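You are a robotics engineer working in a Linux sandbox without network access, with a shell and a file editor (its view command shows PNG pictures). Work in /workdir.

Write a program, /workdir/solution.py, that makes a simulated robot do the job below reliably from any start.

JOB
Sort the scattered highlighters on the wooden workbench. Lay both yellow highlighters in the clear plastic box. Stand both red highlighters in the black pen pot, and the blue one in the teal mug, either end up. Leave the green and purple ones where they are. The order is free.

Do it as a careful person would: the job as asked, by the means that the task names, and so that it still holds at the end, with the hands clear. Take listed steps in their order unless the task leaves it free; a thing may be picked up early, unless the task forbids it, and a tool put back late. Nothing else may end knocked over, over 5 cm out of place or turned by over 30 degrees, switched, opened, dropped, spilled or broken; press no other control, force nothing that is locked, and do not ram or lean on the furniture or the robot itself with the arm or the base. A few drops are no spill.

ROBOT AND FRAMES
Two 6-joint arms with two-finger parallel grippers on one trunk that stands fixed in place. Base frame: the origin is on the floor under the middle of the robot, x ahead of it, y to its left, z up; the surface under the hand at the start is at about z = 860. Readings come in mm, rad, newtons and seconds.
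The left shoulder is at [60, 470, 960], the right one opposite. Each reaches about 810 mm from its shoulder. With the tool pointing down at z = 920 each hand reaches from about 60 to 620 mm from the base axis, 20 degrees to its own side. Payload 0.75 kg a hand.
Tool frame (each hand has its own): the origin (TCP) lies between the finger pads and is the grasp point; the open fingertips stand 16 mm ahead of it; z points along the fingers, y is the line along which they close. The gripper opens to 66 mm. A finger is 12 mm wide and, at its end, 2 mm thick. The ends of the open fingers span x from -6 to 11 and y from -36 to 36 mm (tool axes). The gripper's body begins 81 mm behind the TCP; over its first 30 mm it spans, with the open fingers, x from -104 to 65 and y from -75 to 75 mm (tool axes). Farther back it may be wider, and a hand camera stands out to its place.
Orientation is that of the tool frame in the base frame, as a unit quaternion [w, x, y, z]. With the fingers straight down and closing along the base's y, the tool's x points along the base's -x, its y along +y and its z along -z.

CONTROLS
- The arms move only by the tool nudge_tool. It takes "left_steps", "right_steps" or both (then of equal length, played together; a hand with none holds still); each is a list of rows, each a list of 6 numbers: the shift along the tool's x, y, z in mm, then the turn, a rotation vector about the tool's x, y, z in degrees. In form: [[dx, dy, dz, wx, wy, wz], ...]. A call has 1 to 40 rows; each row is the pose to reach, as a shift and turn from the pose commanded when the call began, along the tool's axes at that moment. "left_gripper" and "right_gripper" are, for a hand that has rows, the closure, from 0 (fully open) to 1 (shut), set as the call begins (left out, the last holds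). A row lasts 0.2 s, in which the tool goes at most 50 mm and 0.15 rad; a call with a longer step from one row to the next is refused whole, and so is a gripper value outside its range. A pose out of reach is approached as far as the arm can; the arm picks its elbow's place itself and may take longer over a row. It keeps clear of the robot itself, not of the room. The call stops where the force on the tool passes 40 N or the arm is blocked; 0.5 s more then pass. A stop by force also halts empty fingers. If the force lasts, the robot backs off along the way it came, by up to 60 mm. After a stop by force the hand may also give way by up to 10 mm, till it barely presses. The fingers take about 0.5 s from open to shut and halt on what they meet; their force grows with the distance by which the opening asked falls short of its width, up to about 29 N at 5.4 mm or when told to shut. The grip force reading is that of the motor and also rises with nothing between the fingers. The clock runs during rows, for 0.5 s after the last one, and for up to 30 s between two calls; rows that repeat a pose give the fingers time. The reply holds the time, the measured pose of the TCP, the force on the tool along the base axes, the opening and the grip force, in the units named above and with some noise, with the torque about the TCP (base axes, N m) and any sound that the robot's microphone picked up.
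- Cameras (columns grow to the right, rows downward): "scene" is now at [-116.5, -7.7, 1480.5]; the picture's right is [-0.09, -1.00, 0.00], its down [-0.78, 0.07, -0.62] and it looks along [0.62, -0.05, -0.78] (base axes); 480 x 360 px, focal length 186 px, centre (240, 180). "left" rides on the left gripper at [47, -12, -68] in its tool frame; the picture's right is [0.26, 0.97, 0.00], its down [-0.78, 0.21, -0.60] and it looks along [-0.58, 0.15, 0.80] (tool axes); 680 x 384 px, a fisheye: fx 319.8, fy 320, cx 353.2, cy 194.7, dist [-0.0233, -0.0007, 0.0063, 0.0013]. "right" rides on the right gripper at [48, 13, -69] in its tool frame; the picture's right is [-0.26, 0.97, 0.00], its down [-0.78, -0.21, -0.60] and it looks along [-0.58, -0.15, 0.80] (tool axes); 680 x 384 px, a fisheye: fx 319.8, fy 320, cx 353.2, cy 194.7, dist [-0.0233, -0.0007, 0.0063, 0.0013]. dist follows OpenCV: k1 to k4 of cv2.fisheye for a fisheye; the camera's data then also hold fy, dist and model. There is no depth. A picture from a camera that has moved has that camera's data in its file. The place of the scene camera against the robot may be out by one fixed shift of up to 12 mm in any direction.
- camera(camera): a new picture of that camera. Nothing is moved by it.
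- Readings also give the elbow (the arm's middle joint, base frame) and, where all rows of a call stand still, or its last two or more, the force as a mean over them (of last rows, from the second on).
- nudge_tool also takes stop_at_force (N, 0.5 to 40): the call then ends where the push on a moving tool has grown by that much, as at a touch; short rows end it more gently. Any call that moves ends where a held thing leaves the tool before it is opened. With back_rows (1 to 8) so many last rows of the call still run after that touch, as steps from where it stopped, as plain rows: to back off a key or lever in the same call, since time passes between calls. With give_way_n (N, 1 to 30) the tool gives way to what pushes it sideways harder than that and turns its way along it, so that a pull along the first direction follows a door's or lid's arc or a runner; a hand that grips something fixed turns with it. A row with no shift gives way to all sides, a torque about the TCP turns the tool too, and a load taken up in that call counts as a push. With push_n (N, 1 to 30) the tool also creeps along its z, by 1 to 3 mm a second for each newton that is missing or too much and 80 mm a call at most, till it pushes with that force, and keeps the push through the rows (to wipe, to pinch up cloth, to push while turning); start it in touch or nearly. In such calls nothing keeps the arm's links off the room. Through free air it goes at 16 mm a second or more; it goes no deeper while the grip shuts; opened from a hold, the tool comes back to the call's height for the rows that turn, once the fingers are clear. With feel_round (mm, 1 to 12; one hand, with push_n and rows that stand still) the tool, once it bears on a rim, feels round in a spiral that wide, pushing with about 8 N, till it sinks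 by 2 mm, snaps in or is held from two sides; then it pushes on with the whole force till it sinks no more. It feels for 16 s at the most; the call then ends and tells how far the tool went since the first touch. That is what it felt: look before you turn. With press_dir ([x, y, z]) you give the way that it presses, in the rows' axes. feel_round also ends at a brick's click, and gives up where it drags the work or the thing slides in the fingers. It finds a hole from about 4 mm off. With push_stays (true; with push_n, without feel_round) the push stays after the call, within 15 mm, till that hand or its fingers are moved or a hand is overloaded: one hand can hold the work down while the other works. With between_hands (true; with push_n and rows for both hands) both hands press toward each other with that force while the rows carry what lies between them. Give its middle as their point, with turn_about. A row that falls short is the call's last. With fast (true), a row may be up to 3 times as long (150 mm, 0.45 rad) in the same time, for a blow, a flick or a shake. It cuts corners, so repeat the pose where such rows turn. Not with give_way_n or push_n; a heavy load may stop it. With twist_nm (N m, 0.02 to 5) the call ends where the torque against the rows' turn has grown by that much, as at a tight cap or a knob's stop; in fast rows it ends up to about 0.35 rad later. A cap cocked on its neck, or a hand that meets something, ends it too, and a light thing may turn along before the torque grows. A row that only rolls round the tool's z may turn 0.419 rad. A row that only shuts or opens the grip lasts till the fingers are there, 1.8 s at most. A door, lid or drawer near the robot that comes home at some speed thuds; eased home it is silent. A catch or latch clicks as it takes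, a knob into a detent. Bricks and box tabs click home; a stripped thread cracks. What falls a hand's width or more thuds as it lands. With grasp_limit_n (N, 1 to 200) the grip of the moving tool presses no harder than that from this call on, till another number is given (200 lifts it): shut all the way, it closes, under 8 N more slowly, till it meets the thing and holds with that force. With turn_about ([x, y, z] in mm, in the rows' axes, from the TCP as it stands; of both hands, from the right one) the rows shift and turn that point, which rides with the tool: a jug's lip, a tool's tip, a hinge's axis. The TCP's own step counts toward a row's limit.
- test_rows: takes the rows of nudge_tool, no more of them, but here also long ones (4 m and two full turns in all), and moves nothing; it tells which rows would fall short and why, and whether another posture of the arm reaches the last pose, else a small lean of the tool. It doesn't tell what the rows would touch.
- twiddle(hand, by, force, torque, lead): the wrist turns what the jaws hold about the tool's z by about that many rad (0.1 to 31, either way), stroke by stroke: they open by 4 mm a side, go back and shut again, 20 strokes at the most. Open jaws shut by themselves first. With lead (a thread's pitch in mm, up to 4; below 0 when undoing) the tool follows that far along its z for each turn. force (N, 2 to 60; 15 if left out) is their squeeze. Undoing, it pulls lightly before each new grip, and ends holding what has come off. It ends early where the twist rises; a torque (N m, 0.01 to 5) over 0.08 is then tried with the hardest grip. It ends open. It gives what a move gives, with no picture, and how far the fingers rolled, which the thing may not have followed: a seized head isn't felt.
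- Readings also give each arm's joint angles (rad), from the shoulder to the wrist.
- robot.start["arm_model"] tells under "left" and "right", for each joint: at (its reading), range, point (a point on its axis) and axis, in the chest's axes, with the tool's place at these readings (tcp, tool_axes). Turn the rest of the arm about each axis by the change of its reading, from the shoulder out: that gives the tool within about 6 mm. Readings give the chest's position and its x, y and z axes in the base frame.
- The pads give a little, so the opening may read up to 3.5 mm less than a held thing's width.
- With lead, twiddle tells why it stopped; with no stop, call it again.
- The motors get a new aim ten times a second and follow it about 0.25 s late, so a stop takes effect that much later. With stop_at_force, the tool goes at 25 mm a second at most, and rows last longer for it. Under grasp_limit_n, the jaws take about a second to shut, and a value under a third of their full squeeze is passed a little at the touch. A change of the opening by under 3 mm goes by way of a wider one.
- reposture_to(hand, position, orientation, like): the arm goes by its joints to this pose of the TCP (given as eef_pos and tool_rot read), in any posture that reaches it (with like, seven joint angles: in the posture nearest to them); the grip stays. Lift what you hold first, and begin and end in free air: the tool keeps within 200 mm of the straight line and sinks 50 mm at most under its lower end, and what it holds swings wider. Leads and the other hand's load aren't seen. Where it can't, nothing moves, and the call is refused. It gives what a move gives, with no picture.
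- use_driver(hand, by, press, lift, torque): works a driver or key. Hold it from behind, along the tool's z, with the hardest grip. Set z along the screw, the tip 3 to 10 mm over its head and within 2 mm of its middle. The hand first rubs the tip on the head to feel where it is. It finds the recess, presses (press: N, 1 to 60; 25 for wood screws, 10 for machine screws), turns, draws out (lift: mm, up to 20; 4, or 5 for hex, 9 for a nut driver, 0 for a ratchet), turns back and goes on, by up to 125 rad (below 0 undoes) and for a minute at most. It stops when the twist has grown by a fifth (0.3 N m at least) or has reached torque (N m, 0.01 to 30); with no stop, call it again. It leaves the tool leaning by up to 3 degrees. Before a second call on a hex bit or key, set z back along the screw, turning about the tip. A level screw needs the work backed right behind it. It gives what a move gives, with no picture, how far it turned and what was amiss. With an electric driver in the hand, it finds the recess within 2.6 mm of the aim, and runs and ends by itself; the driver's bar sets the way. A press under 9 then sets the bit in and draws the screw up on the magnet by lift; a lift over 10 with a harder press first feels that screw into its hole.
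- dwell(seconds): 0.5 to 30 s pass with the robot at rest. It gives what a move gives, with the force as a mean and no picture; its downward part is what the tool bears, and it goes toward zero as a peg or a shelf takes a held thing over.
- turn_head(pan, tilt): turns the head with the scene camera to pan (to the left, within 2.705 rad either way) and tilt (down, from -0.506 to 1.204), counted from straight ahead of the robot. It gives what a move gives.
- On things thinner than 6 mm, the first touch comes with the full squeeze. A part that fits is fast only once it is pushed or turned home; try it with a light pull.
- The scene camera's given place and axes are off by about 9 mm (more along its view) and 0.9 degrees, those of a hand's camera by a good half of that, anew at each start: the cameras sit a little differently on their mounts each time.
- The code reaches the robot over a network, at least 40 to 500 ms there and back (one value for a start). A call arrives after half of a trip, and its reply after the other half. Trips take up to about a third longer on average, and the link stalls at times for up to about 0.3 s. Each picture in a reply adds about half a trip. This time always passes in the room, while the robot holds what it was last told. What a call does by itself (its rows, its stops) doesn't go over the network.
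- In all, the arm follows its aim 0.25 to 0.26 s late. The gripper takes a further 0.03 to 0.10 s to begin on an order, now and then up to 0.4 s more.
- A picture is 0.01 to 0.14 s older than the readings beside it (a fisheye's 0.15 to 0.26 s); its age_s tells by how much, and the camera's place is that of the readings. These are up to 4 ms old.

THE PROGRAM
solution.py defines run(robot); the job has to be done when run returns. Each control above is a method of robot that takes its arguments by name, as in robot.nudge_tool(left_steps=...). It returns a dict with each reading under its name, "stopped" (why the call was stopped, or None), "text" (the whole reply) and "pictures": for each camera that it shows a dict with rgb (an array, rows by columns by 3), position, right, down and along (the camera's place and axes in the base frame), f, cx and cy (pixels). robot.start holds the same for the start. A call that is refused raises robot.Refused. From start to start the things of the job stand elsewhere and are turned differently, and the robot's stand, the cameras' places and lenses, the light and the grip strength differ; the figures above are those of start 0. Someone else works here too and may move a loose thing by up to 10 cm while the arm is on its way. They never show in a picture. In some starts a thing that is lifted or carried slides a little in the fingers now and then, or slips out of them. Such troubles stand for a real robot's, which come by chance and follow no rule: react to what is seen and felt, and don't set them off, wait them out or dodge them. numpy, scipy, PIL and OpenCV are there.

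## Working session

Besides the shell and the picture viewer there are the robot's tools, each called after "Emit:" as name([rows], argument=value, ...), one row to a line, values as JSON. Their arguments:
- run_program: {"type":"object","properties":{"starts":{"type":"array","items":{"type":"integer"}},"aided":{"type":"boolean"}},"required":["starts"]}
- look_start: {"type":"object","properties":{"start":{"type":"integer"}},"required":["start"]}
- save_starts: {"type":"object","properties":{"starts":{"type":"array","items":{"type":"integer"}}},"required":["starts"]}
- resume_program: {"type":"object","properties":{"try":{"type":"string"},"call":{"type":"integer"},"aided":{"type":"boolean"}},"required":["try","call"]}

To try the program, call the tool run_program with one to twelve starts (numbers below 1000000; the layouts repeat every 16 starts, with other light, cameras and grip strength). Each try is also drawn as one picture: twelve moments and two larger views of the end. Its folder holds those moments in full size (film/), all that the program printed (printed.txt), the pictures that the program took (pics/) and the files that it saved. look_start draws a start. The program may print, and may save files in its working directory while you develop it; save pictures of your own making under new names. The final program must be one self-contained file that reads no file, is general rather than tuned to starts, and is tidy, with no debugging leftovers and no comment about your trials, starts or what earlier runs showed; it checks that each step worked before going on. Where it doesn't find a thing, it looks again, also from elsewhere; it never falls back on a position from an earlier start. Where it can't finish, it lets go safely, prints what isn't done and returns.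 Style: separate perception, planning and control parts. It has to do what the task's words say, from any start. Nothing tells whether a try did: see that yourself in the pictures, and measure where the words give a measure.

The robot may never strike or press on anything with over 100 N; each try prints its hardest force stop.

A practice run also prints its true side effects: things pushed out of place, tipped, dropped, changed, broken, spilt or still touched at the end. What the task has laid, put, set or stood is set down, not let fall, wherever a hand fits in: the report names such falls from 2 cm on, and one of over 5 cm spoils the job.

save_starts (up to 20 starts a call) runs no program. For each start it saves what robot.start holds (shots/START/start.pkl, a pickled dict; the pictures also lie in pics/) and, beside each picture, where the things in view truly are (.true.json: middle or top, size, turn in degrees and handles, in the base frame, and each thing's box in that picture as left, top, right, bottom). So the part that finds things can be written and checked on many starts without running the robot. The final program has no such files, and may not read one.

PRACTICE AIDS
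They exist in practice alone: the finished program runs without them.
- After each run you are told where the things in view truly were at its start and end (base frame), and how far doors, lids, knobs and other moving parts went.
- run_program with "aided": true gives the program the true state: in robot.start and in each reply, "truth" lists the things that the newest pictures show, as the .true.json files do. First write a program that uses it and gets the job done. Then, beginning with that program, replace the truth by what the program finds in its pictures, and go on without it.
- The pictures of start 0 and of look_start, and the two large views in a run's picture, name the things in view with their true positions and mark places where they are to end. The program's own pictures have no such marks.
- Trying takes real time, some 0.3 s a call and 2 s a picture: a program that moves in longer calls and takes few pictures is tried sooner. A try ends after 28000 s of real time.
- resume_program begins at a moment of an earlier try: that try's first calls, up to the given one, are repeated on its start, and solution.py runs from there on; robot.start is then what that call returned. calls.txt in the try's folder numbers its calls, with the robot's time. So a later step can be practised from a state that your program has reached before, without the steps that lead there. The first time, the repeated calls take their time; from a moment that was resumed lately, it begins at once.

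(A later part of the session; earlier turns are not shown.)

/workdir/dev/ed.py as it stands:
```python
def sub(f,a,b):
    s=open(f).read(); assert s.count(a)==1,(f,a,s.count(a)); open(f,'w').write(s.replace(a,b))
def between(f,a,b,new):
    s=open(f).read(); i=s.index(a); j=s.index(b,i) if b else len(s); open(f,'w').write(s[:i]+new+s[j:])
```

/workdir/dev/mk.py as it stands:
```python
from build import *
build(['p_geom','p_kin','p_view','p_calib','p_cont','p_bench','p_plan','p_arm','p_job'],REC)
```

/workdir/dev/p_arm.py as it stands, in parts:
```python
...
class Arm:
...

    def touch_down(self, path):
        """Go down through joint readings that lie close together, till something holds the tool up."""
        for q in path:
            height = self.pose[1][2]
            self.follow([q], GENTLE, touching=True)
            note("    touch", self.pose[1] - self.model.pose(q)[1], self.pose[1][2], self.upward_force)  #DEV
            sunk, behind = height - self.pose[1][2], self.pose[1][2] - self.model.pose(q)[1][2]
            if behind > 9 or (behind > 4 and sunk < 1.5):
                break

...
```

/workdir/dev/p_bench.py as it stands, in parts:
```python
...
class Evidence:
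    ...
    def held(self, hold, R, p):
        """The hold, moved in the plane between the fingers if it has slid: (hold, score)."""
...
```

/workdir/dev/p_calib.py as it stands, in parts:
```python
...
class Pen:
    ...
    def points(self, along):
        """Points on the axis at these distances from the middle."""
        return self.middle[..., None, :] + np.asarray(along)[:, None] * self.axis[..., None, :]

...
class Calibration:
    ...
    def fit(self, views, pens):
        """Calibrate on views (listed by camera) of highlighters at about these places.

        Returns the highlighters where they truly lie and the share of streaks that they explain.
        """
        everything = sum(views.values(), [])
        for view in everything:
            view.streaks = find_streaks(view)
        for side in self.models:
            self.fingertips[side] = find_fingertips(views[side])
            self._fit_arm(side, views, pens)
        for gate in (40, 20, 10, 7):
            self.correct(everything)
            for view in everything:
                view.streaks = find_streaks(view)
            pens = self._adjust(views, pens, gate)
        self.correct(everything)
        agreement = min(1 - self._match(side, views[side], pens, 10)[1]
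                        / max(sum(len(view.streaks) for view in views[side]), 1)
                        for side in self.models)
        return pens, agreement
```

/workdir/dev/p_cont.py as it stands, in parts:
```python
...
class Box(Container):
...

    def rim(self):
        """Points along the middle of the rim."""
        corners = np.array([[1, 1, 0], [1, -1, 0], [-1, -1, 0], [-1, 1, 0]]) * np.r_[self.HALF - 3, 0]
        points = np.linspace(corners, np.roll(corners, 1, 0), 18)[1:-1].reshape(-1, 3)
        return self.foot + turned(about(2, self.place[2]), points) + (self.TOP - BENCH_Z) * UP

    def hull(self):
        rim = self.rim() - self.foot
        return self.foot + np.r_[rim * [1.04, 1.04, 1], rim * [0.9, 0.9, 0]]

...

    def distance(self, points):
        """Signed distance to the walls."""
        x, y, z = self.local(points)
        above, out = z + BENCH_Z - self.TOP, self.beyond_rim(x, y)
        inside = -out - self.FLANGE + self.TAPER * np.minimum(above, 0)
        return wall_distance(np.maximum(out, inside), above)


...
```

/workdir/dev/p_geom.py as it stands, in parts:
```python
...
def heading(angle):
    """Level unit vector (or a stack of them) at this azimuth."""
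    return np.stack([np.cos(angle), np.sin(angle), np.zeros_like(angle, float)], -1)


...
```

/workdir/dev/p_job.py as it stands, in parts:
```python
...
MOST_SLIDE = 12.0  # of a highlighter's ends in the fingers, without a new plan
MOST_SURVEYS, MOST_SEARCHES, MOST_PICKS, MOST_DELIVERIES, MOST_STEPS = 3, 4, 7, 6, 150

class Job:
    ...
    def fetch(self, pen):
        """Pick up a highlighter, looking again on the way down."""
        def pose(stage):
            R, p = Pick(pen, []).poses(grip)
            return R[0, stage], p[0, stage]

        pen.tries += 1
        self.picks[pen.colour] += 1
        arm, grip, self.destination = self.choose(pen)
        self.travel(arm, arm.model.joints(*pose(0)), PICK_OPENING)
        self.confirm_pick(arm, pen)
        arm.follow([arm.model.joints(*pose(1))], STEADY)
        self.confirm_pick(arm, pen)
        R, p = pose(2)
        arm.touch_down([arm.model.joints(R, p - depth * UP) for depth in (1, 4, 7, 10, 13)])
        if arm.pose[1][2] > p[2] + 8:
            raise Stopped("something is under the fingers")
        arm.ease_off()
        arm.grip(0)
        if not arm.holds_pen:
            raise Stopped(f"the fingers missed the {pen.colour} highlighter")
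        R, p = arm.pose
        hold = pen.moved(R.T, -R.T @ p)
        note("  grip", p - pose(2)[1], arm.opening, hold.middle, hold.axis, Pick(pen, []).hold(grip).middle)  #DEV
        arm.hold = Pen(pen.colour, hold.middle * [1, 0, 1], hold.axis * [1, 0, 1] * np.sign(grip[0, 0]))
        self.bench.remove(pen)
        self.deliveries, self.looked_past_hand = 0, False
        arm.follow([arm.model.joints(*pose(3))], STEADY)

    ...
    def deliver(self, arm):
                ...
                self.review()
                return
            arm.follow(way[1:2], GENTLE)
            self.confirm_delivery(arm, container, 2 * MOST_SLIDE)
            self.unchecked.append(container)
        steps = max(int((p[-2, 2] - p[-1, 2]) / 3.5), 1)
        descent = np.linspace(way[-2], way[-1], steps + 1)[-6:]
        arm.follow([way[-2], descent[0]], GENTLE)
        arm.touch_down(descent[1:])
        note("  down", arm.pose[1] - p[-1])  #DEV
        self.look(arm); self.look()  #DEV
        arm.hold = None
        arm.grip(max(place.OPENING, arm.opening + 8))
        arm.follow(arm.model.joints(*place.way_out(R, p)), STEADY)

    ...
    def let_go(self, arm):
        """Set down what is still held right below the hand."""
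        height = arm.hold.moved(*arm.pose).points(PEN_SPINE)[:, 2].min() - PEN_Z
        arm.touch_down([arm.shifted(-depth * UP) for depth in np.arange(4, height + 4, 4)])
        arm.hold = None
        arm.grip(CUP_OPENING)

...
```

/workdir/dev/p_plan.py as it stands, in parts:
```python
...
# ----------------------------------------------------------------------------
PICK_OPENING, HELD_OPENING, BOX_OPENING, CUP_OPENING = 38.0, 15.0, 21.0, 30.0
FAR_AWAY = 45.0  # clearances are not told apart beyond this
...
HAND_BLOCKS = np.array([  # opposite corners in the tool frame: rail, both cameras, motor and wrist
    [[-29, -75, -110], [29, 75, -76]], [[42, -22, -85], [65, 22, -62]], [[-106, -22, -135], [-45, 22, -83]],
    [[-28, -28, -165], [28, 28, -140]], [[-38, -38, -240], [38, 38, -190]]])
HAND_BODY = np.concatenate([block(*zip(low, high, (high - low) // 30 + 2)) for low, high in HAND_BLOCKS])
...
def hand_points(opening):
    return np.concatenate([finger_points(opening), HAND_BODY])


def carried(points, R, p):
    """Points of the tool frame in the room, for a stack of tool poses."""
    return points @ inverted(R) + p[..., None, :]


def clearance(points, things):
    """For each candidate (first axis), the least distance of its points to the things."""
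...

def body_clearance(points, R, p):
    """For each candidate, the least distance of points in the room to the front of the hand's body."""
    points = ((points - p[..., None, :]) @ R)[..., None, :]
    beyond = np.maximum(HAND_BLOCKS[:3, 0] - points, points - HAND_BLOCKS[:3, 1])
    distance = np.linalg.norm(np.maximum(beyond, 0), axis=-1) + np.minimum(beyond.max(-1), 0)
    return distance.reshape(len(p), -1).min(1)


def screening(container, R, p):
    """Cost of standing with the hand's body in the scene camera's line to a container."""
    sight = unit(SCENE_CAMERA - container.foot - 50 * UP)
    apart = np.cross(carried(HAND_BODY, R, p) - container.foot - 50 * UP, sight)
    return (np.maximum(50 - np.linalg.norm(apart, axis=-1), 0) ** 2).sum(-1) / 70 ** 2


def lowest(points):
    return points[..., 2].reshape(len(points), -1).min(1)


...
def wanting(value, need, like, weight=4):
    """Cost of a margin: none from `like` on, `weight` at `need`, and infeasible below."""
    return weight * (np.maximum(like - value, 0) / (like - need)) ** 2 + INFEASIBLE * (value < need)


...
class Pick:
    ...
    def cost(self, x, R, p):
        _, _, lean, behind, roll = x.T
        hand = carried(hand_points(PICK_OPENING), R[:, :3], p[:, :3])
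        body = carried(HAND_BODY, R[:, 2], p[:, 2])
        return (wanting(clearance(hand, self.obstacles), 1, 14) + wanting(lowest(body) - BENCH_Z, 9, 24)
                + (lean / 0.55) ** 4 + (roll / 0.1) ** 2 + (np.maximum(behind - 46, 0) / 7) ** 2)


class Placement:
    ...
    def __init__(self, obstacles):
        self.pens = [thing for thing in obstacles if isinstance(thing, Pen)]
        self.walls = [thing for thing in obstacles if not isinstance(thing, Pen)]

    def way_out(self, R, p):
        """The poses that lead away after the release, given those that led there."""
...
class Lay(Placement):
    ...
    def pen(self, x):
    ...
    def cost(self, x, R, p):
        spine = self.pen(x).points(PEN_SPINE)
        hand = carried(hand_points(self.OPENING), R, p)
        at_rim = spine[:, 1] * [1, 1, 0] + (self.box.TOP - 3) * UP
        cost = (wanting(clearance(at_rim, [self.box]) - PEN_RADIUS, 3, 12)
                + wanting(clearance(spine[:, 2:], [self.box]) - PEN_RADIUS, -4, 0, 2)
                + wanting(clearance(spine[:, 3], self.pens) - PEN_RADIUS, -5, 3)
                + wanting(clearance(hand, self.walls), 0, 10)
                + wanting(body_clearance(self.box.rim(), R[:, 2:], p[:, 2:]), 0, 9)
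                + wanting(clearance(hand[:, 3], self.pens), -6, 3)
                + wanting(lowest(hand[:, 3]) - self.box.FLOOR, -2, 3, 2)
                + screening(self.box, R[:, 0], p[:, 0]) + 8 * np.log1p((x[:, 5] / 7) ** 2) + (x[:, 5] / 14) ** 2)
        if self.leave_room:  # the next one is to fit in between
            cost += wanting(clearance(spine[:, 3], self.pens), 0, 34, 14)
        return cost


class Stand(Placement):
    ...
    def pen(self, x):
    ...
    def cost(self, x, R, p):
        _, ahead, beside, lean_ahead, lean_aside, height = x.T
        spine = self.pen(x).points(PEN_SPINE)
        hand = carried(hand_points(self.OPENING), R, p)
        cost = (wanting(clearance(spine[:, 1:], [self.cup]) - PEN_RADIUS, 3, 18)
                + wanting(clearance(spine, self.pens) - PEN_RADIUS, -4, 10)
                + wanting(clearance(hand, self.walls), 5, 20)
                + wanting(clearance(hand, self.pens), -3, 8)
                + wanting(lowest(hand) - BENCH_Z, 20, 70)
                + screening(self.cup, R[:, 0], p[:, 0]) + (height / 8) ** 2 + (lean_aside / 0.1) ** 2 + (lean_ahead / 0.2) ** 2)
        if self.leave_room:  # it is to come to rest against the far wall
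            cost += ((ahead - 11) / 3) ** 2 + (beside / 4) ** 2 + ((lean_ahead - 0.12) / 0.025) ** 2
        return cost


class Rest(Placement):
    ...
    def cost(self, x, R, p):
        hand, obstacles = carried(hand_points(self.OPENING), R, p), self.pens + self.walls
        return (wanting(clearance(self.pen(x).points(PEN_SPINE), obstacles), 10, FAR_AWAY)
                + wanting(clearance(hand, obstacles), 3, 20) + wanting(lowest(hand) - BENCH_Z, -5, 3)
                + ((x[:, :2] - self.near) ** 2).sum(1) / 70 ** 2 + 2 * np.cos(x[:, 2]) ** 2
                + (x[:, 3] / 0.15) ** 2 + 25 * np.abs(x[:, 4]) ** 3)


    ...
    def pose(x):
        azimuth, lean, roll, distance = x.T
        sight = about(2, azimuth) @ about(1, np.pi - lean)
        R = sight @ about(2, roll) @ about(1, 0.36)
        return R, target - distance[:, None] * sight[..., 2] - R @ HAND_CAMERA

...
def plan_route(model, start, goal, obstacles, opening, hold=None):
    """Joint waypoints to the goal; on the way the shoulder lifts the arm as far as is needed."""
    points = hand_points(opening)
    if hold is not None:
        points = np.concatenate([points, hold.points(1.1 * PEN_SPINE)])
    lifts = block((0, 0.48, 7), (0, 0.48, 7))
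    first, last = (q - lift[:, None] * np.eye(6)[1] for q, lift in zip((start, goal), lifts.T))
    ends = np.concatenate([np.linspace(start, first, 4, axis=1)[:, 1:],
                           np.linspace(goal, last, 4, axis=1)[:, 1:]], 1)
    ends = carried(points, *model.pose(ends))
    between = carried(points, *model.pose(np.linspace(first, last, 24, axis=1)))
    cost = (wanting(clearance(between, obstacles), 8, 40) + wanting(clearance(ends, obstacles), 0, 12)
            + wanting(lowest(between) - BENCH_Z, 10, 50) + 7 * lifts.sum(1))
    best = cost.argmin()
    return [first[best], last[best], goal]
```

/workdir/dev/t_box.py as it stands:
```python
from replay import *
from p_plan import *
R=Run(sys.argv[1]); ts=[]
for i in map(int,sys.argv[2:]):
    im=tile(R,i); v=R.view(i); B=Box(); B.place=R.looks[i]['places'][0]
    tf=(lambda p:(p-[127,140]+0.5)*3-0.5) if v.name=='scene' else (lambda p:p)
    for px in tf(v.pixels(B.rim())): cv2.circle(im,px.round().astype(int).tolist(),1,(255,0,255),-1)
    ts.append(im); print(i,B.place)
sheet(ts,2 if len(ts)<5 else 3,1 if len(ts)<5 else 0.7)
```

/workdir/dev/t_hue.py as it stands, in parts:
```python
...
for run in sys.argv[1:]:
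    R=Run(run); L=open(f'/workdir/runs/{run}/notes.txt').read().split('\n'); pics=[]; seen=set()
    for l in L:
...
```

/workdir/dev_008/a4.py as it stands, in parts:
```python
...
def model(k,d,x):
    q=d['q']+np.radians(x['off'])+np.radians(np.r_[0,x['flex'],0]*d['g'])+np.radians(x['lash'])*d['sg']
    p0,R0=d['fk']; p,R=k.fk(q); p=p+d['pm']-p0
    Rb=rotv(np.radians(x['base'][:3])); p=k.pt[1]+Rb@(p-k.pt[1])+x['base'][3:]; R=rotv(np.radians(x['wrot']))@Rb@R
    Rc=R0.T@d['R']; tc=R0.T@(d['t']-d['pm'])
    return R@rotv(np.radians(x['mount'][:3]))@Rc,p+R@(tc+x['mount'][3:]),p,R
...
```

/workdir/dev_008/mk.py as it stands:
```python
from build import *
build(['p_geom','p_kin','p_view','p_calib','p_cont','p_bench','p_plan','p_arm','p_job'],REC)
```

```bash
cd /workdir/dev; cp -r /workdir/dev /workdir/dev_017; python - <<'E'
from ed import *
sub('p_cont.py','''    def rim(self):
        """Points along the middle of the rim."""''','''    def edges(self):
        """Points along the middle of the rim."""''')
sub('p_cont.py','rim = self.rim() - self.foot','rim = self.edges() - self.foot')
sub('p_cont.py','''    def hull(self):
        ring = self.foot + (self.OUTER + 2)''','''    def edges(self):
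        """Points along the rim and along what stands out over it."""
        rim = self.foot + self.OUTER * heading(np.radians(np.arange(0, 360, 15))) + (self.TOP - BENCH_Z) * UP
        return np.concatenate([rim, *(pen.points([30, 45, 60, 75]) for pen in self.contents)])

    def hull(self):
        ring = self.foot + (self.OUTER + 2)''')
sub('p_cont.py','''    def distance(self, points):
        """Signed distance to the wall and the handle."""''','''    def edges(self):
        """Also the top of the handle."""
        handle = self.foot + 65 * heading(self.handle) + (self.HANDLE_TOP - BENCH_Z) * UP
        return np.r_[super().edges(), handle]

    def distance(self, points):
        """Signed distance to the wall and the handle."""''')
between('p_plan.py','def body_clearance','def screening','''def hand_clearance(points, R, p, things):
    """For each candidate stack of tool poses, the least distance of the hand to the things.

    A thin edge could slip between the points that stand for the hand, so the edges of
    containers are also measured against the blocks of its body.
    """
    least = clearance(carried(points, R, p), things)
    for container in things:
        if isinstance(container, Container):
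            near = np.linalg.norm(p - 120 * R[..., 2] - container.foot - 80 * UP, axis=-1) < 250
            edges = (container.edges() - p[near][:, None]) @ R[near]
            beyond = np.abs(edges[..., None, :] - HAND_BLOCKS.mean(1)) - np.ptp(HAND_BLOCKS, axis=1) / 2
            outside = np.linalg.norm(np.maximum(beyond, 0), axis=-1) + np.minimum(beyond.max(-1), 0)
            distance = np.full(near.shape, FAR_AWAY)
            distance[near] = outside.min((1, 2))
            least = np.minimum(least, distance.min(1))
    return least


''')
sub('p_plan.py','''        hand = carried(hand_points(PICK_OPENING), R[:, :3], p[:, :3])
        body = carried(HAND_BODY, R[:, 2], p[:, 2])
        return (wanting(clearance(hand, self.obstacles), 1, 14) + wanting(lowest(body) - BENCH_Z, 9, 24)
''','''        body = carried(HAND_BODY, R[:, 2], p[:, 2])
        return (wanting(hand_clearance(hand_points(PICK_OPENING), R[:, :3], p[:, :3], self.obstacles), 1, 14)
                + wanting(lowest(body) - BENCH_Z, 9, 24)
''')
sub('p_plan.py','''        self.walls = [thing for thing in obstacles if not isinstance(thing, Pen)]
''','''        self.walls = [thing for thing in obstacles if not isinstance(thing, Pen)]
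        self.hand = hand_points(self.OPENING)
''')
sub('p_plan.py','''        hand = carried(hand_points(self.OPENING), R, p)
        at_rim''','''        hand = carried(self.hand, R[:, 3], p[:, 3])
        at_rim''')
sub('p_plan.py','''                + wanting(clearance(hand, self.walls), 0, 10)
                + wanting(body_clearance(self.box.rim(), R[:, 2:], p[:, 2:]), 0, 9)
                + wanting(clearance(hand[:, 3], self.pens), -6, 3)
                + wanting(lowest(hand[:, 3]) - self.box.FLOOR, -2, 3, 2)
                + screening(self.box, R[:, 0], p[:, 0]) + 8 * np.log1p((x[:, 5] / 7) ** 2) + (x[:, 5] / 14) ** 2)''','''                + wanting(hand_clearance(self.hand, R, p, self.walls), 0, 10, 6)
                + wanting(clearance(hand, self.pens), -6, 3)
                + wanting(lowest(hand) - self.box.FLOOR, -2, 3, 2)
                + screening(self.box, R[:, 0], p[:, 0])
                + 8 * np.log1p((x[:, 5] / 7) ** 2) + (x[:, 5] / 14) ** 2)''')
sub('p_plan.py','''        hand = carried(hand_points(self.OPENING), R, p)
        cost = (wanting(clearance(spine[:, 1:]''','''        hand = carried(self.hand, R, p)
        cost = (wanting(clearance(spine[:, 1:]''')
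sub('p_plan.py','wanting(clearance(hand, self.walls), 5, 20)','wanting(hand_clearance(self.hand, R, p, self.walls), 4, 20)')
sub('p_plan.py','''+ screening(self.cup, R[:, 0], p[:, 0]) + (height / 8) ** 2 +''','''+ screening(self.cup, R[:, 0], p[:, 0])
                + (height / 8) ** 2 +''')
sub('p_plan.py','''        hand, obstacles = carried(hand_points(self.OPENING), R, p), self.pens + self.walls
''','''        obstacles = self.pens + self.walls
''')
sub('p_plan.py','''                + wanting(clearance(hand, obstacles), 3, 20) + wanting(lowest(hand) - BENCH_Z, -5, 3)
''','''                + wanting(hand_clearance(self.hand, R, p, obstacles), 3, 20)
                + wanting(lowest(carried(self.hand, R, p)) - BENCH_Z, -5, 3)
''')
between('p_plan.py','    ends = carried(points, *model.pose(ends))','    best = cost.argmin()','''    between = model.pose(np.linspace(first, last, 24, axis=1))
    cost = (wanting(hand_clearance(points, *between, obstacles), 8, 40)
            + wanting(hand_clearance(points, *model.pose(ends), obstacles), 0, 12)
            + wanting(lowest(carried(points, *between)) - BENCH_Z, 10, 50) + 7 * lifts.sum(1))
''')
sub('p_plan.py','PICK_OPENING, HELD_OPENING, BOX_OPENING, CUP_OPENING = 38.0, 15.0, 21.0, 30.0','PICK_OPENING, BOX_OPENING, CUP_OPENING = 38.0, 21.0, 30.0')
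sub('p_arm.py','''    def touch_down(self, path):
        """Go down through joint readings that lie close together, till something holds the tool up."""''','''    def touch_down(self, path, least_lag):
        """Go down through joint readings that lie close together, till something holds the tool up."""''')
sub('p_arm.py','(behind > 4 and sunk < 1.5)','(behind > least_lag and sunk < 1.5)')
sub('p_job.py','for depth in (1, 4, 7, 10, 13)])','for depth in (1, 4, 7, 10, 13)], PICK_LAG)')
sub('p_job.py','arm.touch_down(descent[1:])','arm.touch_down(descent[1:], PLACE_LAG)')
sub('p_job.py','np.arange(4, height + 4, 4)])','np.arange(4, height + 4, 4)], PLACE_LAG)')
sub('p_job.py','MOST_SURVEYS, MOST','PICK_LAG, PLACE_LAG = 4.0, 6.5  # of the tool behind its aim, which tells that it has touched down\nMOST_SURVEYS, MOST')
E
sed -i 's/B.rim()/B.edges()/' t_box.py; grep -n HELD_OPEN *.py; (python t_plan.py 0 1 8 > /tmp/a.txt &  python t_plan.py 13 2 7 > /tmp/b.txt; wait); cat /tmp/a.txt /tmp/b.txt
```

```text
0 y l [22, 22] 19.0 [-1  1] [ 0.54 14.7  -0.04] [ 0.37 -0.65  8.45 -0.12 -0.15  3.8  -0.28 -0.23] t18.8
0 r l [2, 2122] 1.8 [1 1] [ 0.21 46.33  0.  ] [-1.1   9.86  0.02  0.11  0.    3.3 ] t5.5
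0 y r [18, 16] 15.4 [1 1] [ 0.47 21.4   0.01] [ 0.18 -0.01 12.93  0.23  0.3  11.43  0.13  0.18] t20.4
0 b r [2245, 0] 0.2 [-1  1] [ 0.04 47.31  0.01] [  0.85 -10.67  -0.     0.01   0.     3.  ] t7.0
0 r l [1, 2125] 0.5 [1 1] [ 0.06 48.36 -0.02] [ -1.13 -13.18  -0.01   0.01   0.     3.87] t7.0
1 y l [9, 10] 7.9 [-1  1] [ 0.53  1.36 -0.01] [ 0.33  0.1  10.75 -0.2   0.04  1.53 -0.25 -0.39] t20.5
1 r l [2, 126] 1.8 [-1  1] [ 0.21 46.49  0.  ] [-1.19  9.88  0.    0.11 -0.    3.2 ] t6.5
1 y l [8, 11] 7.7 [-1  1] [ 0.43 12.13  0.02] [ 1.    0.5  -2.47 -0.21 -0.12  1.09 -0.17 -0.27] t23.0
1 b r [2123, 0] 0.1 [-1  1] [ 0.13 45.98 -0.  ] [ 1.06 -9.7  -0.03  0.   -0.    3.  ] t7.5
1 r l [0, 31] 0.2 [-1  1] [ 0.26 46.7  -0.  ] [ -1.17 -12.82   0.13   0.01   0.     3.  ] t9.9
8 y l [12, 26] 11.8 [-1  1] [ 0.19 25.45  0.  ] [ 1.    0.39 11.43 -0.22  0.38  4.85 -0.28  0.11] t17.7
8 r l [2, 2245] 1.8 [-1  1] [ 0.21 46.31  0.  ] [ 0.82  9.87  0.02  0.11 -0.    3.29] t5.4
8 y l [9, 27] 9.0 [-1  1] [ 0.26 17.98 -0.  ] [ 0.51  1.17 -1.87 -0.22  0.33  5.66 -0.24  0.17] t19.2
8 b r [6, 2] 0.7 [1 1] [ 0.   44.63 -0.08] [  0.96 -10.32  -2.21   0.07  -0.     4.33] t10.3
8 r l [0, 2245] 0.2 [1 1] [ 0.27 46.69 -0.  ] [  0.82 -12.82   0.01   0.01   0.     3.  ] t6.3
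13 y l [11, 15] 9.9 [-1  1] [ 0.55  7.1  -0.02] [ 0.79 -0.09  9.62 -0.19  0.    1.28 -0.13 -0.36] t19.8
13 r l [2, 2122] 1.8 [-1  1] [ 0.22 46.41  0.  ] [-1.07  9.86 -0.07  0.11  0.    3.1 ] t5.7
13 y l [11, 14] 10.0 [-1  1] [ 0.49 14.88 -0.01] [ 0.59 -0.01 -2.59 -0.19 -0.16  3.89 -0.11 -0.25] t20.7
13 b r [2123, 0] 0.1 [1 1] [ 0.12 46.04 -0.  ] [  0.85 -10.01  -0.01   0.     0.     3.  ] t6.7
13 r l [0, 2122] 0.2 [-1  1] [ 0.27 46.65 -0.  ] [ -1.07 -12.83  -0.04   0.01  -0.     3.  ] t6.2
2 y r [37, 4] 3.5 [1 1] [ 0.12 17.09 -0.  ] [ 0.24  0.   21.13 -0.23  0.25  2.4   0.07  0.4 ] t19.0
2 r l [2, 59] 1.8 [-1  1] [ 0.21 46.32 -0.  ] [-1.73  9.86  0.    0.11 -0.    3.28] t7.0
2 y r [39, 5] 4.3 [ 1 -1] [ 0.15 25.51  0.  ] [ 0.89 -0.02  3.6  -0.25  0.11  2.36  0.06  0.4 ] t19.4
2 b r [2245, 0] 0.1 [1 1] [ 0.13 45.86 -0.  ] [ 1.04 -9.76  0.31 -0.   -0.    3.  ] t6.9
2 r l [2, 12] 0.2 [-1  1] [ 0.58 48.28  0.04] [ -1.64 -12.68   1.15   0.     0.     3.  ] t8.1
7 y r [6, 6] 5.7 [1 1] [ 0.43  8.04 -0.01] [ 0.23 -0.23 12.16 -0.21  0.11  1.75 -0.24 -0.11] t21.9
7 r l [2, 125] 1.8 [-1  1] [ 0.21 46.39  0.  ] [-1.72  9.87 -0.01  0.11  0.    3.29] t8.0
7 y r [9, 6] 6.3 [1 1] [ 0.23 37.11  0.  ] [  0.97  -0.   -35.06  -0.15  -0.29   3.41   0.3   -0.17] t22.1
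7 b r [2123, 0] 0.1 [1 1] [ 0.13 46.06 -0.  ] [ 1.59 -9.83  0.59 -0.    0.    3.  ] t5.4
7 r l [0, 131] 0.2 [-1  1] [ 0.26 46.85 -0.  ] [ -1.73 -12.83  -0.1    0.01  -0.     3.  ] t7.6
```

```bash
cd /workdir/dev; python mk.py; cat > t_sum.py <<'E'
"""Anomalies in the notes of runs: python t_sum.py 020"""
import sys,glob,re
for d in sorted(glob.glob(f'/workdir/runs/{sys.argv[1]}_start*'),key=lambda d:int(d.split('start')[1])):
    out=[]; held=[]; sc=[]; pick=[]
    for l in open(d+'/notes.txt'):
        w=l.split()
        if not w: continue
        if w[0] in('TROUBLE','MOVED','SLIPPED','SEARCH','FAULT'): out.append(l.strip()[:70])
        if w[0]=='agreement': out.append('agr '+w[1])
        if w[0]=='place':
            x=eval(l[l.index('[['):])[0]; last=f'{w[1][0]}{float(w[2]):.0f}'+(f'/h{x[5]:.0f}' if len(x)>5 else '')
        if w[0]=='down': z=eval(l[l.index('['):])[2]; out.append(last+(f'+{z:.0f}!' if z>4 else ''))
        if w[0]=='held': held.append(float(w[-1])); sc.append(float(w[2]))
        if w[0]=='pen' and w[1]!='pot': pick.append(float(w[1]))
    print(d.split('/')[-1],' '.join(out),f'| held max {max(held):.0f} minscore {min(sc):.2f} pick min {min(pick):.2f}')
E
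python t_sum.py 015
```

```text
015_start8 agr 0.83 L8/h4+13! S2/h3 S0/h3+5! L7/h4 MOVED plastic box [571.0, 39.5, 1.71] S0/h3 | held max 4 minscore 0.26 pick min 0.54
015_start16 agr 0.68 TROUBLE the yellow highlighter has slid in the fingers [66.0, 11.6] TROUBLE the yellow highlighter has slid in the fingers [66.0, 11.6] L12/h4+24! S2/h5 S0/h3 L9/h2+9! S0/h3 | held max 12 minscore 0.47 pick min 0.50
015_start17 agr 0.82 TROUBLE the yellow highlighter has slid in the fingers [65.7, 11.5] L8/h3+9! S2/h3 S0/h3 L5/h3 S0/h3 | held max 11 minscore 0.45 pick min 0.54
015_start18 agr 0.78 L1/h1 MOVED plastic box [561.0, -98.5, 0.09] S2/h3 S0/h3+12! MOVED mug [722.5, -224.0, 0.0] L1/h1 S0/h3+13! TROUBLE neither hand can get at the blue highlighter [65.9, 65.4] TROUBLE neither hand can get at the blue highlighter [65.9, 65.4] TROUBLE neither hand can get at the blue highlighter [65.9, 65.4] TROUBLE neither hand can get at the blue highlighter [65.9, 65.4] TROUBLE neither hand can get at the blue highlighter [65.9, 65.4] TROUBLE neither hand can get at the blue highlighter [65.9, 65.4] | held max 9 minscore 0.51 pick min 0.53
015_start19 agr 0.75 L6/h3+6! S2/h3 S0/h3 L5/h2 S0/h3 | held max 5 minscore 0.61 pick min 0.58
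015_start20 agr 0.64 L4/h2 S2/h5 S0/h3+5! TROUBLE the yellow highlighter has slid in the fingers [14.9, 65.5] L13/h6+16! S1/h3 | held max 12 minscore 0.49 pick min 0.50
015_start21 agr 0.65 L7/h4+5! S2/h3 TROUBLE the blue highlighter is no longer where it was [65.6, 37.8] L6/h4 MOVED plastic box [563.5, 10.0, 0.02] S1/h3 S0/h3 | held max 10 minscore 0.36 pick min 0.29
015_start22 agr 0.83 L2/h1 MOVED plastic box [520.0, -46.5, 0.09] S2/h3 S0/h3 TROUBLE the yellow highlighter has slid in the fingers [65.8, 15.1] L4/h2 MOVED plastic box [523.5, -53.0, 0.1] S0/h3 | held max 10 minscore 0.27 pick min 0.50
```

Emit:
run_program(starts=[23,24,25,26,27,28,29,30,31,32])

```text
start 23: the program ran to its end; ended at 526 s after 230 calls; force stops 0; side effects: none; picture: runs/020_start23/film.png
truly, at the start (base frame, mm): highlighter middle [376.0, -16.0, 867.0], turned 5.0 degrees; plastic box middle [523.0, -7.0, 893.0], turned -1.0 degrees; highlighter middle [303.0, -26.0, 867.0], turned 5.0 degrees; highlighter middle [344.0, 174.0, 867.0], turned -5.0 degrees; pen pot middle [525.0, 162.0, 909.0], turned 2.0 degrees; highlighter middle [425.0, 164.0, 867.0], turned 5.0 degrees; highlighter middle [420.0, -176.0, 867.0], turned -10.0 degrees; mug middle [542.0, -222.0, 907.0], turned 133.0 degrees; highlighter cap middle [296.0, 29.0, 870.0], turned 5.0 degrees; highlighter cap middle [373.0, 40.0, 870.0], turned 5.0 degrees; highlighter cap middle [427.0, -121.0, 870.0], turned -10.0 degrees; highlighter cap middle [347.0, 230.0, 870.0], turned -5.0 degrees; highlighter cap middle [423.0, 220.0, 870.0], turned 5.0 degrees; highlighter middle [536.0, -15.0, 871.0], turned -13.0 degrees; highlighter cap middle [547.0, 40.0, 874.0], turned -13.0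 degrees
truly, at the end (base frame, mm): highlighter middle [491.0, -14.0, 871.0], turned 176.0 degrees; plastic box middle [523.0, -9.0, 893.0], turned -6.0 degrees; highlighter middle [520.0, -17.0, 871.0], turned -106.0 degrees; highlighter middle [539.0, 168.0, 944.0], turned 30.0 degrees; pen pot middle [525.0, 162.0, 909.0], turned 2.0 degrees; highlighter middle [521.0, 139.0, 928.0], turned -145.0 degrees; highlighter middle [549.0, -249.0, 931.0], turned -63.0 degrees; mug middle [542.0, -222.0, 907.0], turned 134.0 degrees; highlighter cap middle [547.0, -250.0, 987.0], turned -63.0 degrees; highlighter cap middle [521.0, 130.0, 983.0], turned -145.0 degrees
Done: all five highlighters have been seen in their containers.

start 24: the program ran to its end; ended at 443 s after 226 calls; force stops 0; side effects: none; picture: runs/020_start24/film.png
truly, at the start (base frame, mm): highlighter middle [376.0, 84.0, 867.0], turned 5.0 degrees; plastic box middle [578.0, 40.0, 893.0], turned -172.0 degrees; highlighter middle [303.0, 74.0, 867.0], turned 5.0 degrees; highlighter middle [344.0, 274.0, 867.0], turned -5.0 degrees; pen pot middle [605.0, 308.0, 909.0], turned 132.0 degrees; highlighter middle [425.0, 264.0, 867.0], turned 5.0 degrees; highlighter middle [420.0, -76.0, 867.0], turned -10.0 degrees; mug middle [509.0, -174.0, 907.0], turned 73.0 degrees; highlighter cap middle [296.0, 129.0, 870.0], turned 5.0 degrees; highlighter cap middle [373.0, 140.0, 870.0], turned 5.0 degrees; highlighter cap middle [427.0, -21.0, 870.0], turned -10.0 degrees; highlighter cap middle [347.0, 330.0, 870.0], turned -5.0 degrees; highlighter cap middle [423.0, 320.0, 870.0], turned 5.0 degrees; highlighter cap middle [562.0, -10.0, 874.0], turned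 175.0 degrees; highlighter middle [564.0, 46.0, 871.0], turned 175.0 degrees
truly, at the end (base frame, mm): highlighter middle [599.0, 32.0, 871.0], turned 172.0 degrees; plastic box middle [572.0, 39.0, 893.0], turned -174.0 degrees; highlighter middle [572.0, 30.0, 871.0], turned -9.0 degrees; highlighter middle [597.0, 315.0, 928.0], turned -177.0 degrees; pen pot middle [605.0, 308.0, 909.0], turned 132.0 degrees; highlighter middle [620.0, 289.0, 928.0], turned -97.0 degrees; highlighter middle [500.0, -206.0, 947.0], turned -161.0 degrees; mug middle [509.0, -174.0, 907.0], turned 73.0 degrees; highlighter cap middle [597.0, 317.0, 984.0], turned -177.0 degrees; highlighter cap middle [625.0, 282.0, 983.0], turned -97.0 degrees
Done: all five highlighters have been seen in their containers.

start 25: the program ran to its end; ended at 448 s after 224 calls; force stops 0; side effects: none; picture: runs/020_start25/film.png
truly, at the start (base frame, mm): highlighter middle [376.0, -16.0, 867.0], turned 5.0 degrees; plastic box middle [545.0, -79.0, 893.0], turned 1.0 degrees; highlighter middle [303.0, -26.0, 867.0], turned 5.0 degrees; highlighter middle [344.0, 174.0, 867.0], turned -5.0 degrees; pen pot middle [533.0, 256.0, 909.0], turned 81.0 degrees; highlighter middle [425.0, 164.0, 867.0], turned 5.0 degrees; highlighter middle [420.0, -176.0, 867.0], turned -10.0 degrees; mug middle [612.0, -295.0, 907.0], turned -116.0 degrees; highlighter cap middle [296.0, 29.0, 870.0], turned 5.0 degrees; highlighter cap middle [373.0, 40.0, 870.0], turned 5.0 degrees; highlighter cap middle [347.0, 230.0, 870.0], turned -5.0 degrees; highlighter cap middle [427.0, -121.0, 870.0], turned -10.0 degrees; highlighter cap middle [423.0, 220.0, 870.0], turned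 5.0 degrees; highlighter middle [559.0, -86.0, 871.0], turned -12.0 degrees; highlighter cap middle [567.0, -31.0, 874.0], turned -12.0 degrees
truly, at the end (base frame, mm): plastic box middle [542.0, -80.0, 893.0], turned 0.0 degrees; highlighter middle [581.0, -89.0, 871.0], turned -7.0 degrees; pen pot middle [533.0, 256.0, 909.0], turned 81.0 degrees; highlighter middle [551.0, 276.0, 943.0], turned 98.0 degrees; highlighter middle [622.0, -293.0, 947.0], turned -155.0 degrees; mug middle [612.0, -295.0, 907.0], turned -116.0 degrees; highlighter cap middle [536.0, 243.0, 984.0], turned -77.0 degrees; highlighter cap middle [541.0, 269.0, 889.0], turned 98.0 degrees
Done: all five highlighters have been seen in their containers.

start 26: the program ran to its end; ended at 434 s after 229 calls; force stops 0; side effects: none; picture: runs/020_start26/film.png
truly, at the start (base frame, mm): highlighter middle [376.0, -16.0, 867.0], turned 5.0 degrees; plastic box middle [550.0, -39.0, 893.0], turned -1.0 degrees; highlighter middle [303.0, -26.0, 867.0], turned 5.0 degrees; highlighter middle [344.0, 174.0, 867.0], turned -5.0 degrees; pen pot middle [548.0, 282.0, 909.0], turned -113.0 degrees; highlighter middle [425.0, 164.0, 867.0], turned 5.0 degrees; highlighter middle [420.0, -176.0, 867.0], turned -10.0 degrees; mug middle [642.0, -203.0, 907.0], turned -158.0 degrees; highlighter cap middle [347.0, 230.0, 870.0], turned -5.0 degrees; highlighter cap middle [296.0, 29.0, 870.0], turned 5.0 degrees; highlighter cap middle [423.0, 220.0, 870.0], turned 5.0 degrees; highlighter cap middle [373.0, 40.0, 870.0], turned 5.0 degrees; highlighter cap middle [427.0, -121.0, 870.0], turned -10.0 degrees; highlighter middle [563.0, -47.0, 871.0], turned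 -14.0 degrees; highlighter cap middle [574.0, 8.0, 874.0], turned -14.0 degrees
truly, at the end (base frame, mm): highlighter middle [513.0, -41.0, 871.0], turned -104.0 degrees; plastic box middle [550.0, -37.0, 893.0], turned -2.0 degrees; highlighter middle [550.0, -47.0, 871.0], turned 163.0 degrees; highlighter middle [557.0, 270.0, 944.0], turned 179.0 degrees; pen pot middle [548.0, 282.0, 909.0], turned -112.0 degrees; highlighter middle [564.0, 302.0, 943.0], turned 103.0 degrees; highlighter middle [664.0, -209.0, 947.0], turned -150.0 degrees; mug middle [642.0, -203.0, 907.0], turned -157.0 degrees; highlighter cap middle [553.0, 293.0, 889.0], turned 103.0 degrees; highlighter cap middle [557.0, 267.0, 888.0], turned 179.0 degrees
Done: all five highlighters have been seen in their containers.

start 27: the program ran to its end; ended at 489 s after 228 calls; force stops 0; side effects: none; picture: runs/020_start27/film.png
truly, at the start (base frame, mm): highlighter middle [376.0, -16.0, 867.0], turned 5.0 degrees; plastic box middle [532.0, 12.0, 893.0], turned 96.0 degrees; highlighter middle [303.0, -26.0, 867.0], turned 5.0 degrees; highlighter middle [344.0, 174.0, 867.0], turned -5.0 degrees; pen pot middle [557.0, 172.0, 909.0], turned -143.0 degrees; highlighter middle [425.0, 164.0, 867.0], turned 5.0 degrees; highlighter middle [420.0, -176.0, 867.0], turned -10.0 degrees; mug middle [725.0, -169.0, 907.0], turned 6.0 degrees; highlighter cap middle [296.0, 29.0, 870.0], turned 5.0 degrees; highlighter cap middle [373.0, 40.0, 870.0], turned 5.0 degrees; highlighter cap middle [427.0, -121.0, 870.0], turned -10.0 degrees; highlighter cap middle [347.0, 230.0, 870.0], turned -5.0 degrees; highlighter cap middle [423.0, 220.0, 870.0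], turned 5.0 degrees; highlighter cap middle [483.0, 30.0, 874.0], turned 83.0 degrees; highlighter middle [538.0, 26.0, 871.0], turned 83.0 degrees
truly, at the end (base frame, mm): highlighter middle [542.0, -31.0, 871.0], turned 91.0 degrees; plastic box middle [532.0, 12.0, 893.0], turned 96.0 degrees; highlighter middle [542.0, 3.0, 871.0], turned 81.0 degrees; highlighter middle [556.0, 182.0, 928.0], turned 156.0 degrees; pen pot middle [557.0, 172.0, 909.0], turned -143.0 degrees; highlighter middle [564.0, 150.0, 928.0], turned -115.0 degrees; highlighter middle [699.0, -178.0, 947.0], turned -161.0 degrees; mug middle [725.0, -169.0, 907.0], turned 6.0 degrees; highlighter cap middle [557.0, 184.0, 984.0], turned 156.0 degrees; highlighter cap middle [565.0, 141.0, 983.0], turned -115.0 degrees
Done: all five highlighters have been seen in their containers.

start 28: the program ran to its end; ended at 709 s after 259 calls; force stops 0; side effects: none; picture: runs/020_start28/film.png
truly, at the start (base frame, mm): highlighter middle [376.0, -66.0, 867.0], turned 5.0 degrees; plastic box middle [556.0, -53.0, 893.0], turned 89.0 degrees; highlighter middle [303.0, -76.0, 867.0], turned 5.0 degrees; highlighter middle [344.0, 124.0, 867.0], turned -5.0 degrees; pen pot middle [582.0, 83.0, 909.0], turned 148.0 degrees; highlighter middle [425.0, 114.0, 867.0], turned 5.0 degrees; highlighter middle [420.0, -226.0, 867.0], turned -10.0 degrees; mug middle [523.0, -278.0, 907.0], turned -80.0 degrees; highlighter cap middle [296.0, -21.0, 870.0], turned 5.0 degrees; highlighter cap middle [347.0, 180.0, 870.0], turned -5.0 degrees; highlighter cap middle [373.0, -10.0, 870.0], turned 5.0 degrees; highlighter cap middle [427.0, -171.0, 870.0],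 turned -10.0 degrees; highlighter cap middle [423.0, 170.0, 870.0], turned 5.0 degrees; highlighter cap middle [509.0, -30.0, 874.0], turned 77.0 degrees; highlighter middle [564.0, -40.0, 871.0], turned 77.0 degrees
truly, at the end (base frame, mm): highlighter middle [547.0, -91.0, 871.0], turned -92.0 degrees; plastic box middle [557.0, -52.0, 893.0], turned 90.0 degrees; highlighter middle [549.0, -53.0, 871.0], turned -101.0 degrees; highlighter middle [578.0, 93.0, 928.0], turned 148.0 degrees; pen pot middle [582.0, 83.0, 909.0], turned 148.0 degrees; highlighter middle [591.0, 61.0, 928.0], turned -116.0 degrees; highlighter middle [517.0, -262.0, 931.0], turned -82.0 degrees; mug middle [523.0, -278.0, 907.0], turned -80.0 degrees; highlighter cap middle [514.0, -263.0, 987.0], turned -82.0 degrees
Hitch: neither hand can get at the red highlighter
Hitch: neither hand can get at the red highlighter
Hitch: neither hand can get at the red highlighter
Hitch: neither hand can get at the red highlighter
Hitch: neither hand can get at the red highlighter
Done: all five highlighters have been seen in their containers.

start 29: the program ran to its end; ended at 510 s after 235 calls; force stops 0; side effects: none; picture: runs/020_start29/film.png
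truly, at the start (base frame, mm): highlighter middle [376.0, -16.0, 867.0], turned 5.0 degrees; plastic box middle [562.0, -11.0, 893.0], turned -97.0 degrees; highlighter middle [303.0, -26.0, 867.0], turned 5.0 degrees; highlighter middle [344.0, 174.0, 867.0], turned -5.0 degrees; pen pot middle [664.0, 178.0, 909.0], turned -83.0 degrees; highlighter middle [425.0, 164.0, 867.0], turned 5.0 degrees; highlighter middle [420.0, -176.0, 867.0], turned -10.0 degrees; mug middle [665.0, -257.0, 907.0], turned 74.0 degrees; highlighter cap middle [296.0, 29.0, 870.0], turned 5.0 degrees; highlighter cap middle [373.0, 40.0, 870.0], turned 5.0 degrees; highlighter cap middle [347.0, 230.0, 870.0], turned -5.0 degrees; highlighter cap middle [427.0, -121.0, 870.0], turned -10.0 degrees; highlighter cap middle [423.0, 220.0, 870.0], turned 5.0 degrees; highlighter middle [553.0, -24.0, 871.0], turned -109.0 degrees; highlighter cap middle [606.0, -39.0, 874.0], turned -109.0 degrees
truly, at the end (base frame, mm): highlighter middle [575.0, 23.0, 871.0], turned -110.0 degrees; plastic box middle [563.0, 1.0, 893.0], turned -100.0 degrees; highlighter middle [568.0, -13.0, 871.0], turned 69.0 degrees; highlighter middle [655.0, 189.0, 928.0], turned 160.0 degrees; pen pot middle [664.0, 178.0, 909.0], turned -83.0 degrees; highlighter middle [680.0, 156.0, 943.0], turned -8.0 degrees; highlighter middle [659.0, -287.0, 947.0], turned -154.0 degrees; mug middle [665.0, -257.0, 907.0], turned 74.0 degrees
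Done: all five highlighters have been seen in their containers.

start 30: the program ran to its end; ended at 465 s after 229 calls; force stops 0; side effects: none; picture: runs/020_start30/film.png
truly, at the start (base frame, mm): highlighter middle [376.0, -66.0, 867.0], turned 5.0 degrees; plastic box middle [564.0, -79.0, 893.0], turned -92.0 degrees; highlighter middle [303.0, -76.0, 867.0], turned 5.0 degrees; highlighter middle [344.0, 124.0, 867.0], turned -5.0 degrees; pen pot middle [538.0, 192.0, 909.0], turned -180.0 degrees; highlighter middle [425.0, 114.0, 867.0], turned 5.0 degrees; highlighter middle [420.0, -226.0, 867.0], turned -10.0 degrees; mug middle [551.0, -316.0, 907.0], turned -83.0 degrees; highlighter cap middle [296.0, -21.0, 870.0], turned 5.0 degrees; highlighter cap middle [373.0, -10.0, 870.0], turned 5.0 degrees; highlighter cap middle [427.0, -171.0, 870.0], turned -10.0 degrees; highlighter cap middle [347.0, 180.0, 870.0], turned -5.0 degrees; highlighter cap middle [423.0, 170.0, 870.0], turned 5.0 degrees; highlighter middle [556.0, -92.0, 871.0], turned -104.0 degrees; highlighter cap middle [611.0, -103.0, 874.0], turned -104.0 degrees
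truly, at the end (base frame, mm): highlighter middle [561.0, -76.0, 871.0], turned 73.0 degrees; plastic box middle [567.0, -77.0, 893.0], turned -95.0 degrees; highlighter middle [576.0, -44.0, 871.0], turned -85.0 degrees; highlighter middle [522.0, 198.0, 928.0], turned 156.0 degrees; pen pot middle [538.0, 192.0, 909.0], turned -180.0 degrees; highlighter middle [539.0, 166.0, 943.0], turned -35.0 degrees; highlighter middle [547.0, -310.0, 947.0], turned -171.0 degrees; mug middle [551.0, -316.0, 907.0], turned -83.0 degrees; highlighter cap middle [523.0, 200.0, 984.0], turned 156.0 degrees; highlighter cap middle [547.0, -312.0, 891.0], turned -171.0 degrees; highlighter cap middle [539.0, 182.0, 889.0], turned -35.0 degrees
Done: all five highlighters have been seen in their containers.

start 31: the program ran to its end; ended at 484 s after 228 calls; force stops 0; side effects: none; picture: runs/020_start31/film.png
truly, at the start (base frame, mm): highlighter middle [376.0, -16.0, 867.0], turned 5.0 degrees; plastic box middle [556.0, -21.0, 893.0], turned 100.0 degrees; highlighter middle [303.0, -26.0, 867.0], turned 5.0 degrees; highlighter middle [344.0, 174.0, 867.0], turned -5.0 degrees; pen pot middle [550.0, 259.0, 909.0], turned 129.0 degrees; highlighter middle [425.0, 164.0, 867.0], turned 5.0 degrees; highlighter middle [420.0, -176.0, 867.0], turned -10.0 degrees; mug middle [540.0, -201.0, 907.0], turned -136.0 degrees; highlighter cap middle [296.0, 29.0, 870.0], turned 5.0 degrees; highlighter cap middle [347.0, 230.0, 870.0], turned -5.0 degrees; highlighter cap middle [373.0, 40.0, 870.0], turned 5.0 degrees; highlighter cap middle [427.0, -121.0, 870.0], turned -10.0 degrees; highlighter cap middle [423.0, 220.0, 870.0], turned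 5.0 degrees; highlighter cap middle [505.0, -7.0, 874.0], turned 88.0 degrees; highlighter middle [561.0, -7.0, 871.0], turned 88.0 degrees
truly, at the end (base frame, mm): highlighter middle [557.0, -60.0, 871.0], turned -83.0 degrees; plastic box middle [559.0, -21.0, 893.0], turned 101.0 degrees; highlighter middle [555.0, -24.0, 871.0], turned -92.0 degrees; highlighter middle [566.0, 264.0, 928.0], turned 150.0 degrees; pen pot middle [550.0, 259.0, 909.0], turned 129.0 degrees; highlighter middle [550.0, 233.0, 943.0], turned -49.0 degrees; highlighter middle [557.0, -201.0, 947.0], turned -133.0 degrees; mug middle [540.0, -201.0, 907.0], turned -136.0 degrees; highlighter cap middle [567.0, 266.0, 984.0], turned 150.0 degrees; highlighter cap middle [550.0, 248.0, 889.0], turned -49.0 degrees
Done: all five highlighters have been seen in their containers.

start 32: the program ran to its end; ended at 484 s after 231 calls; force stops 0; side effects: none; picture: runs/020_start32/film.png
truly, at the start (base frame, mm): highlighter middle [426.0, -16.0, 867.0], turned 5.0 degrees; plastic box middle [588.0, -6.0, 893.0], turned -90.0 degrees; highlighter middle [353.0, -26.0, 867.0], turned 5.0 degrees; highlighter middle [394.0, 174.0, 867.0], turned -5.0 degrees; pen pot middle [579.0, 260.0, 909.0], turned 163.0 degrees; highlighter middle [475.0, 164.0, 867.0], turned 5.0 degrees; highlighter middle [470.0, -176.0, 867.0], turned -10.0 degrees; mug middle [575.0, -285.0, 907.0], turned 39.0 degrees; highlighter cap middle [346.0, 29.0, 870.0], turned 5.0 degrees; highlighter cap middle [397.0, 230.0, 870.0], turned -5.0 degrees; highlighter cap middle [423.0, 40.0, 870.0], turned 5.0 degrees; highlighter cap middle [477.0, -121.0, 870.0], turned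 -10.0 degrees; highlighter cap middle [473.0, 220.0, 870.0], turned 5.0 degrees; highlighter middle [581.0, -19.0, 871.0], turned -102.0 degrees
truly, at the end (base frame, mm): highlighter middle [602.0, 13.0, 871.0], turned -104.0 degrees; plastic box middle [591.0, 4.0, 893.0], turned -92.0 degrees; highlighter middle [597.0, -18.0, 871.0], turned 77.0 degrees; highlighter middle [583.0, 269.0, 944.0], turned 44.0 degrees; pen pot middle [579.0, 260.0, 909.0], turned 163.0 degrees; highlighter middle [586.0, 234.0, 943.0], turned -40.0 degrees; highlighter middle [564.0, -309.0, 931.0], turned -46.0 degrees; mug middle [575.0, -285.0, 907.0], turned 39.0 degrees; highlighter cap middle [562.0, -311.0, 987.0], turned -46.0 degrees
Done: all five highlighters have been seen in their containers.
```

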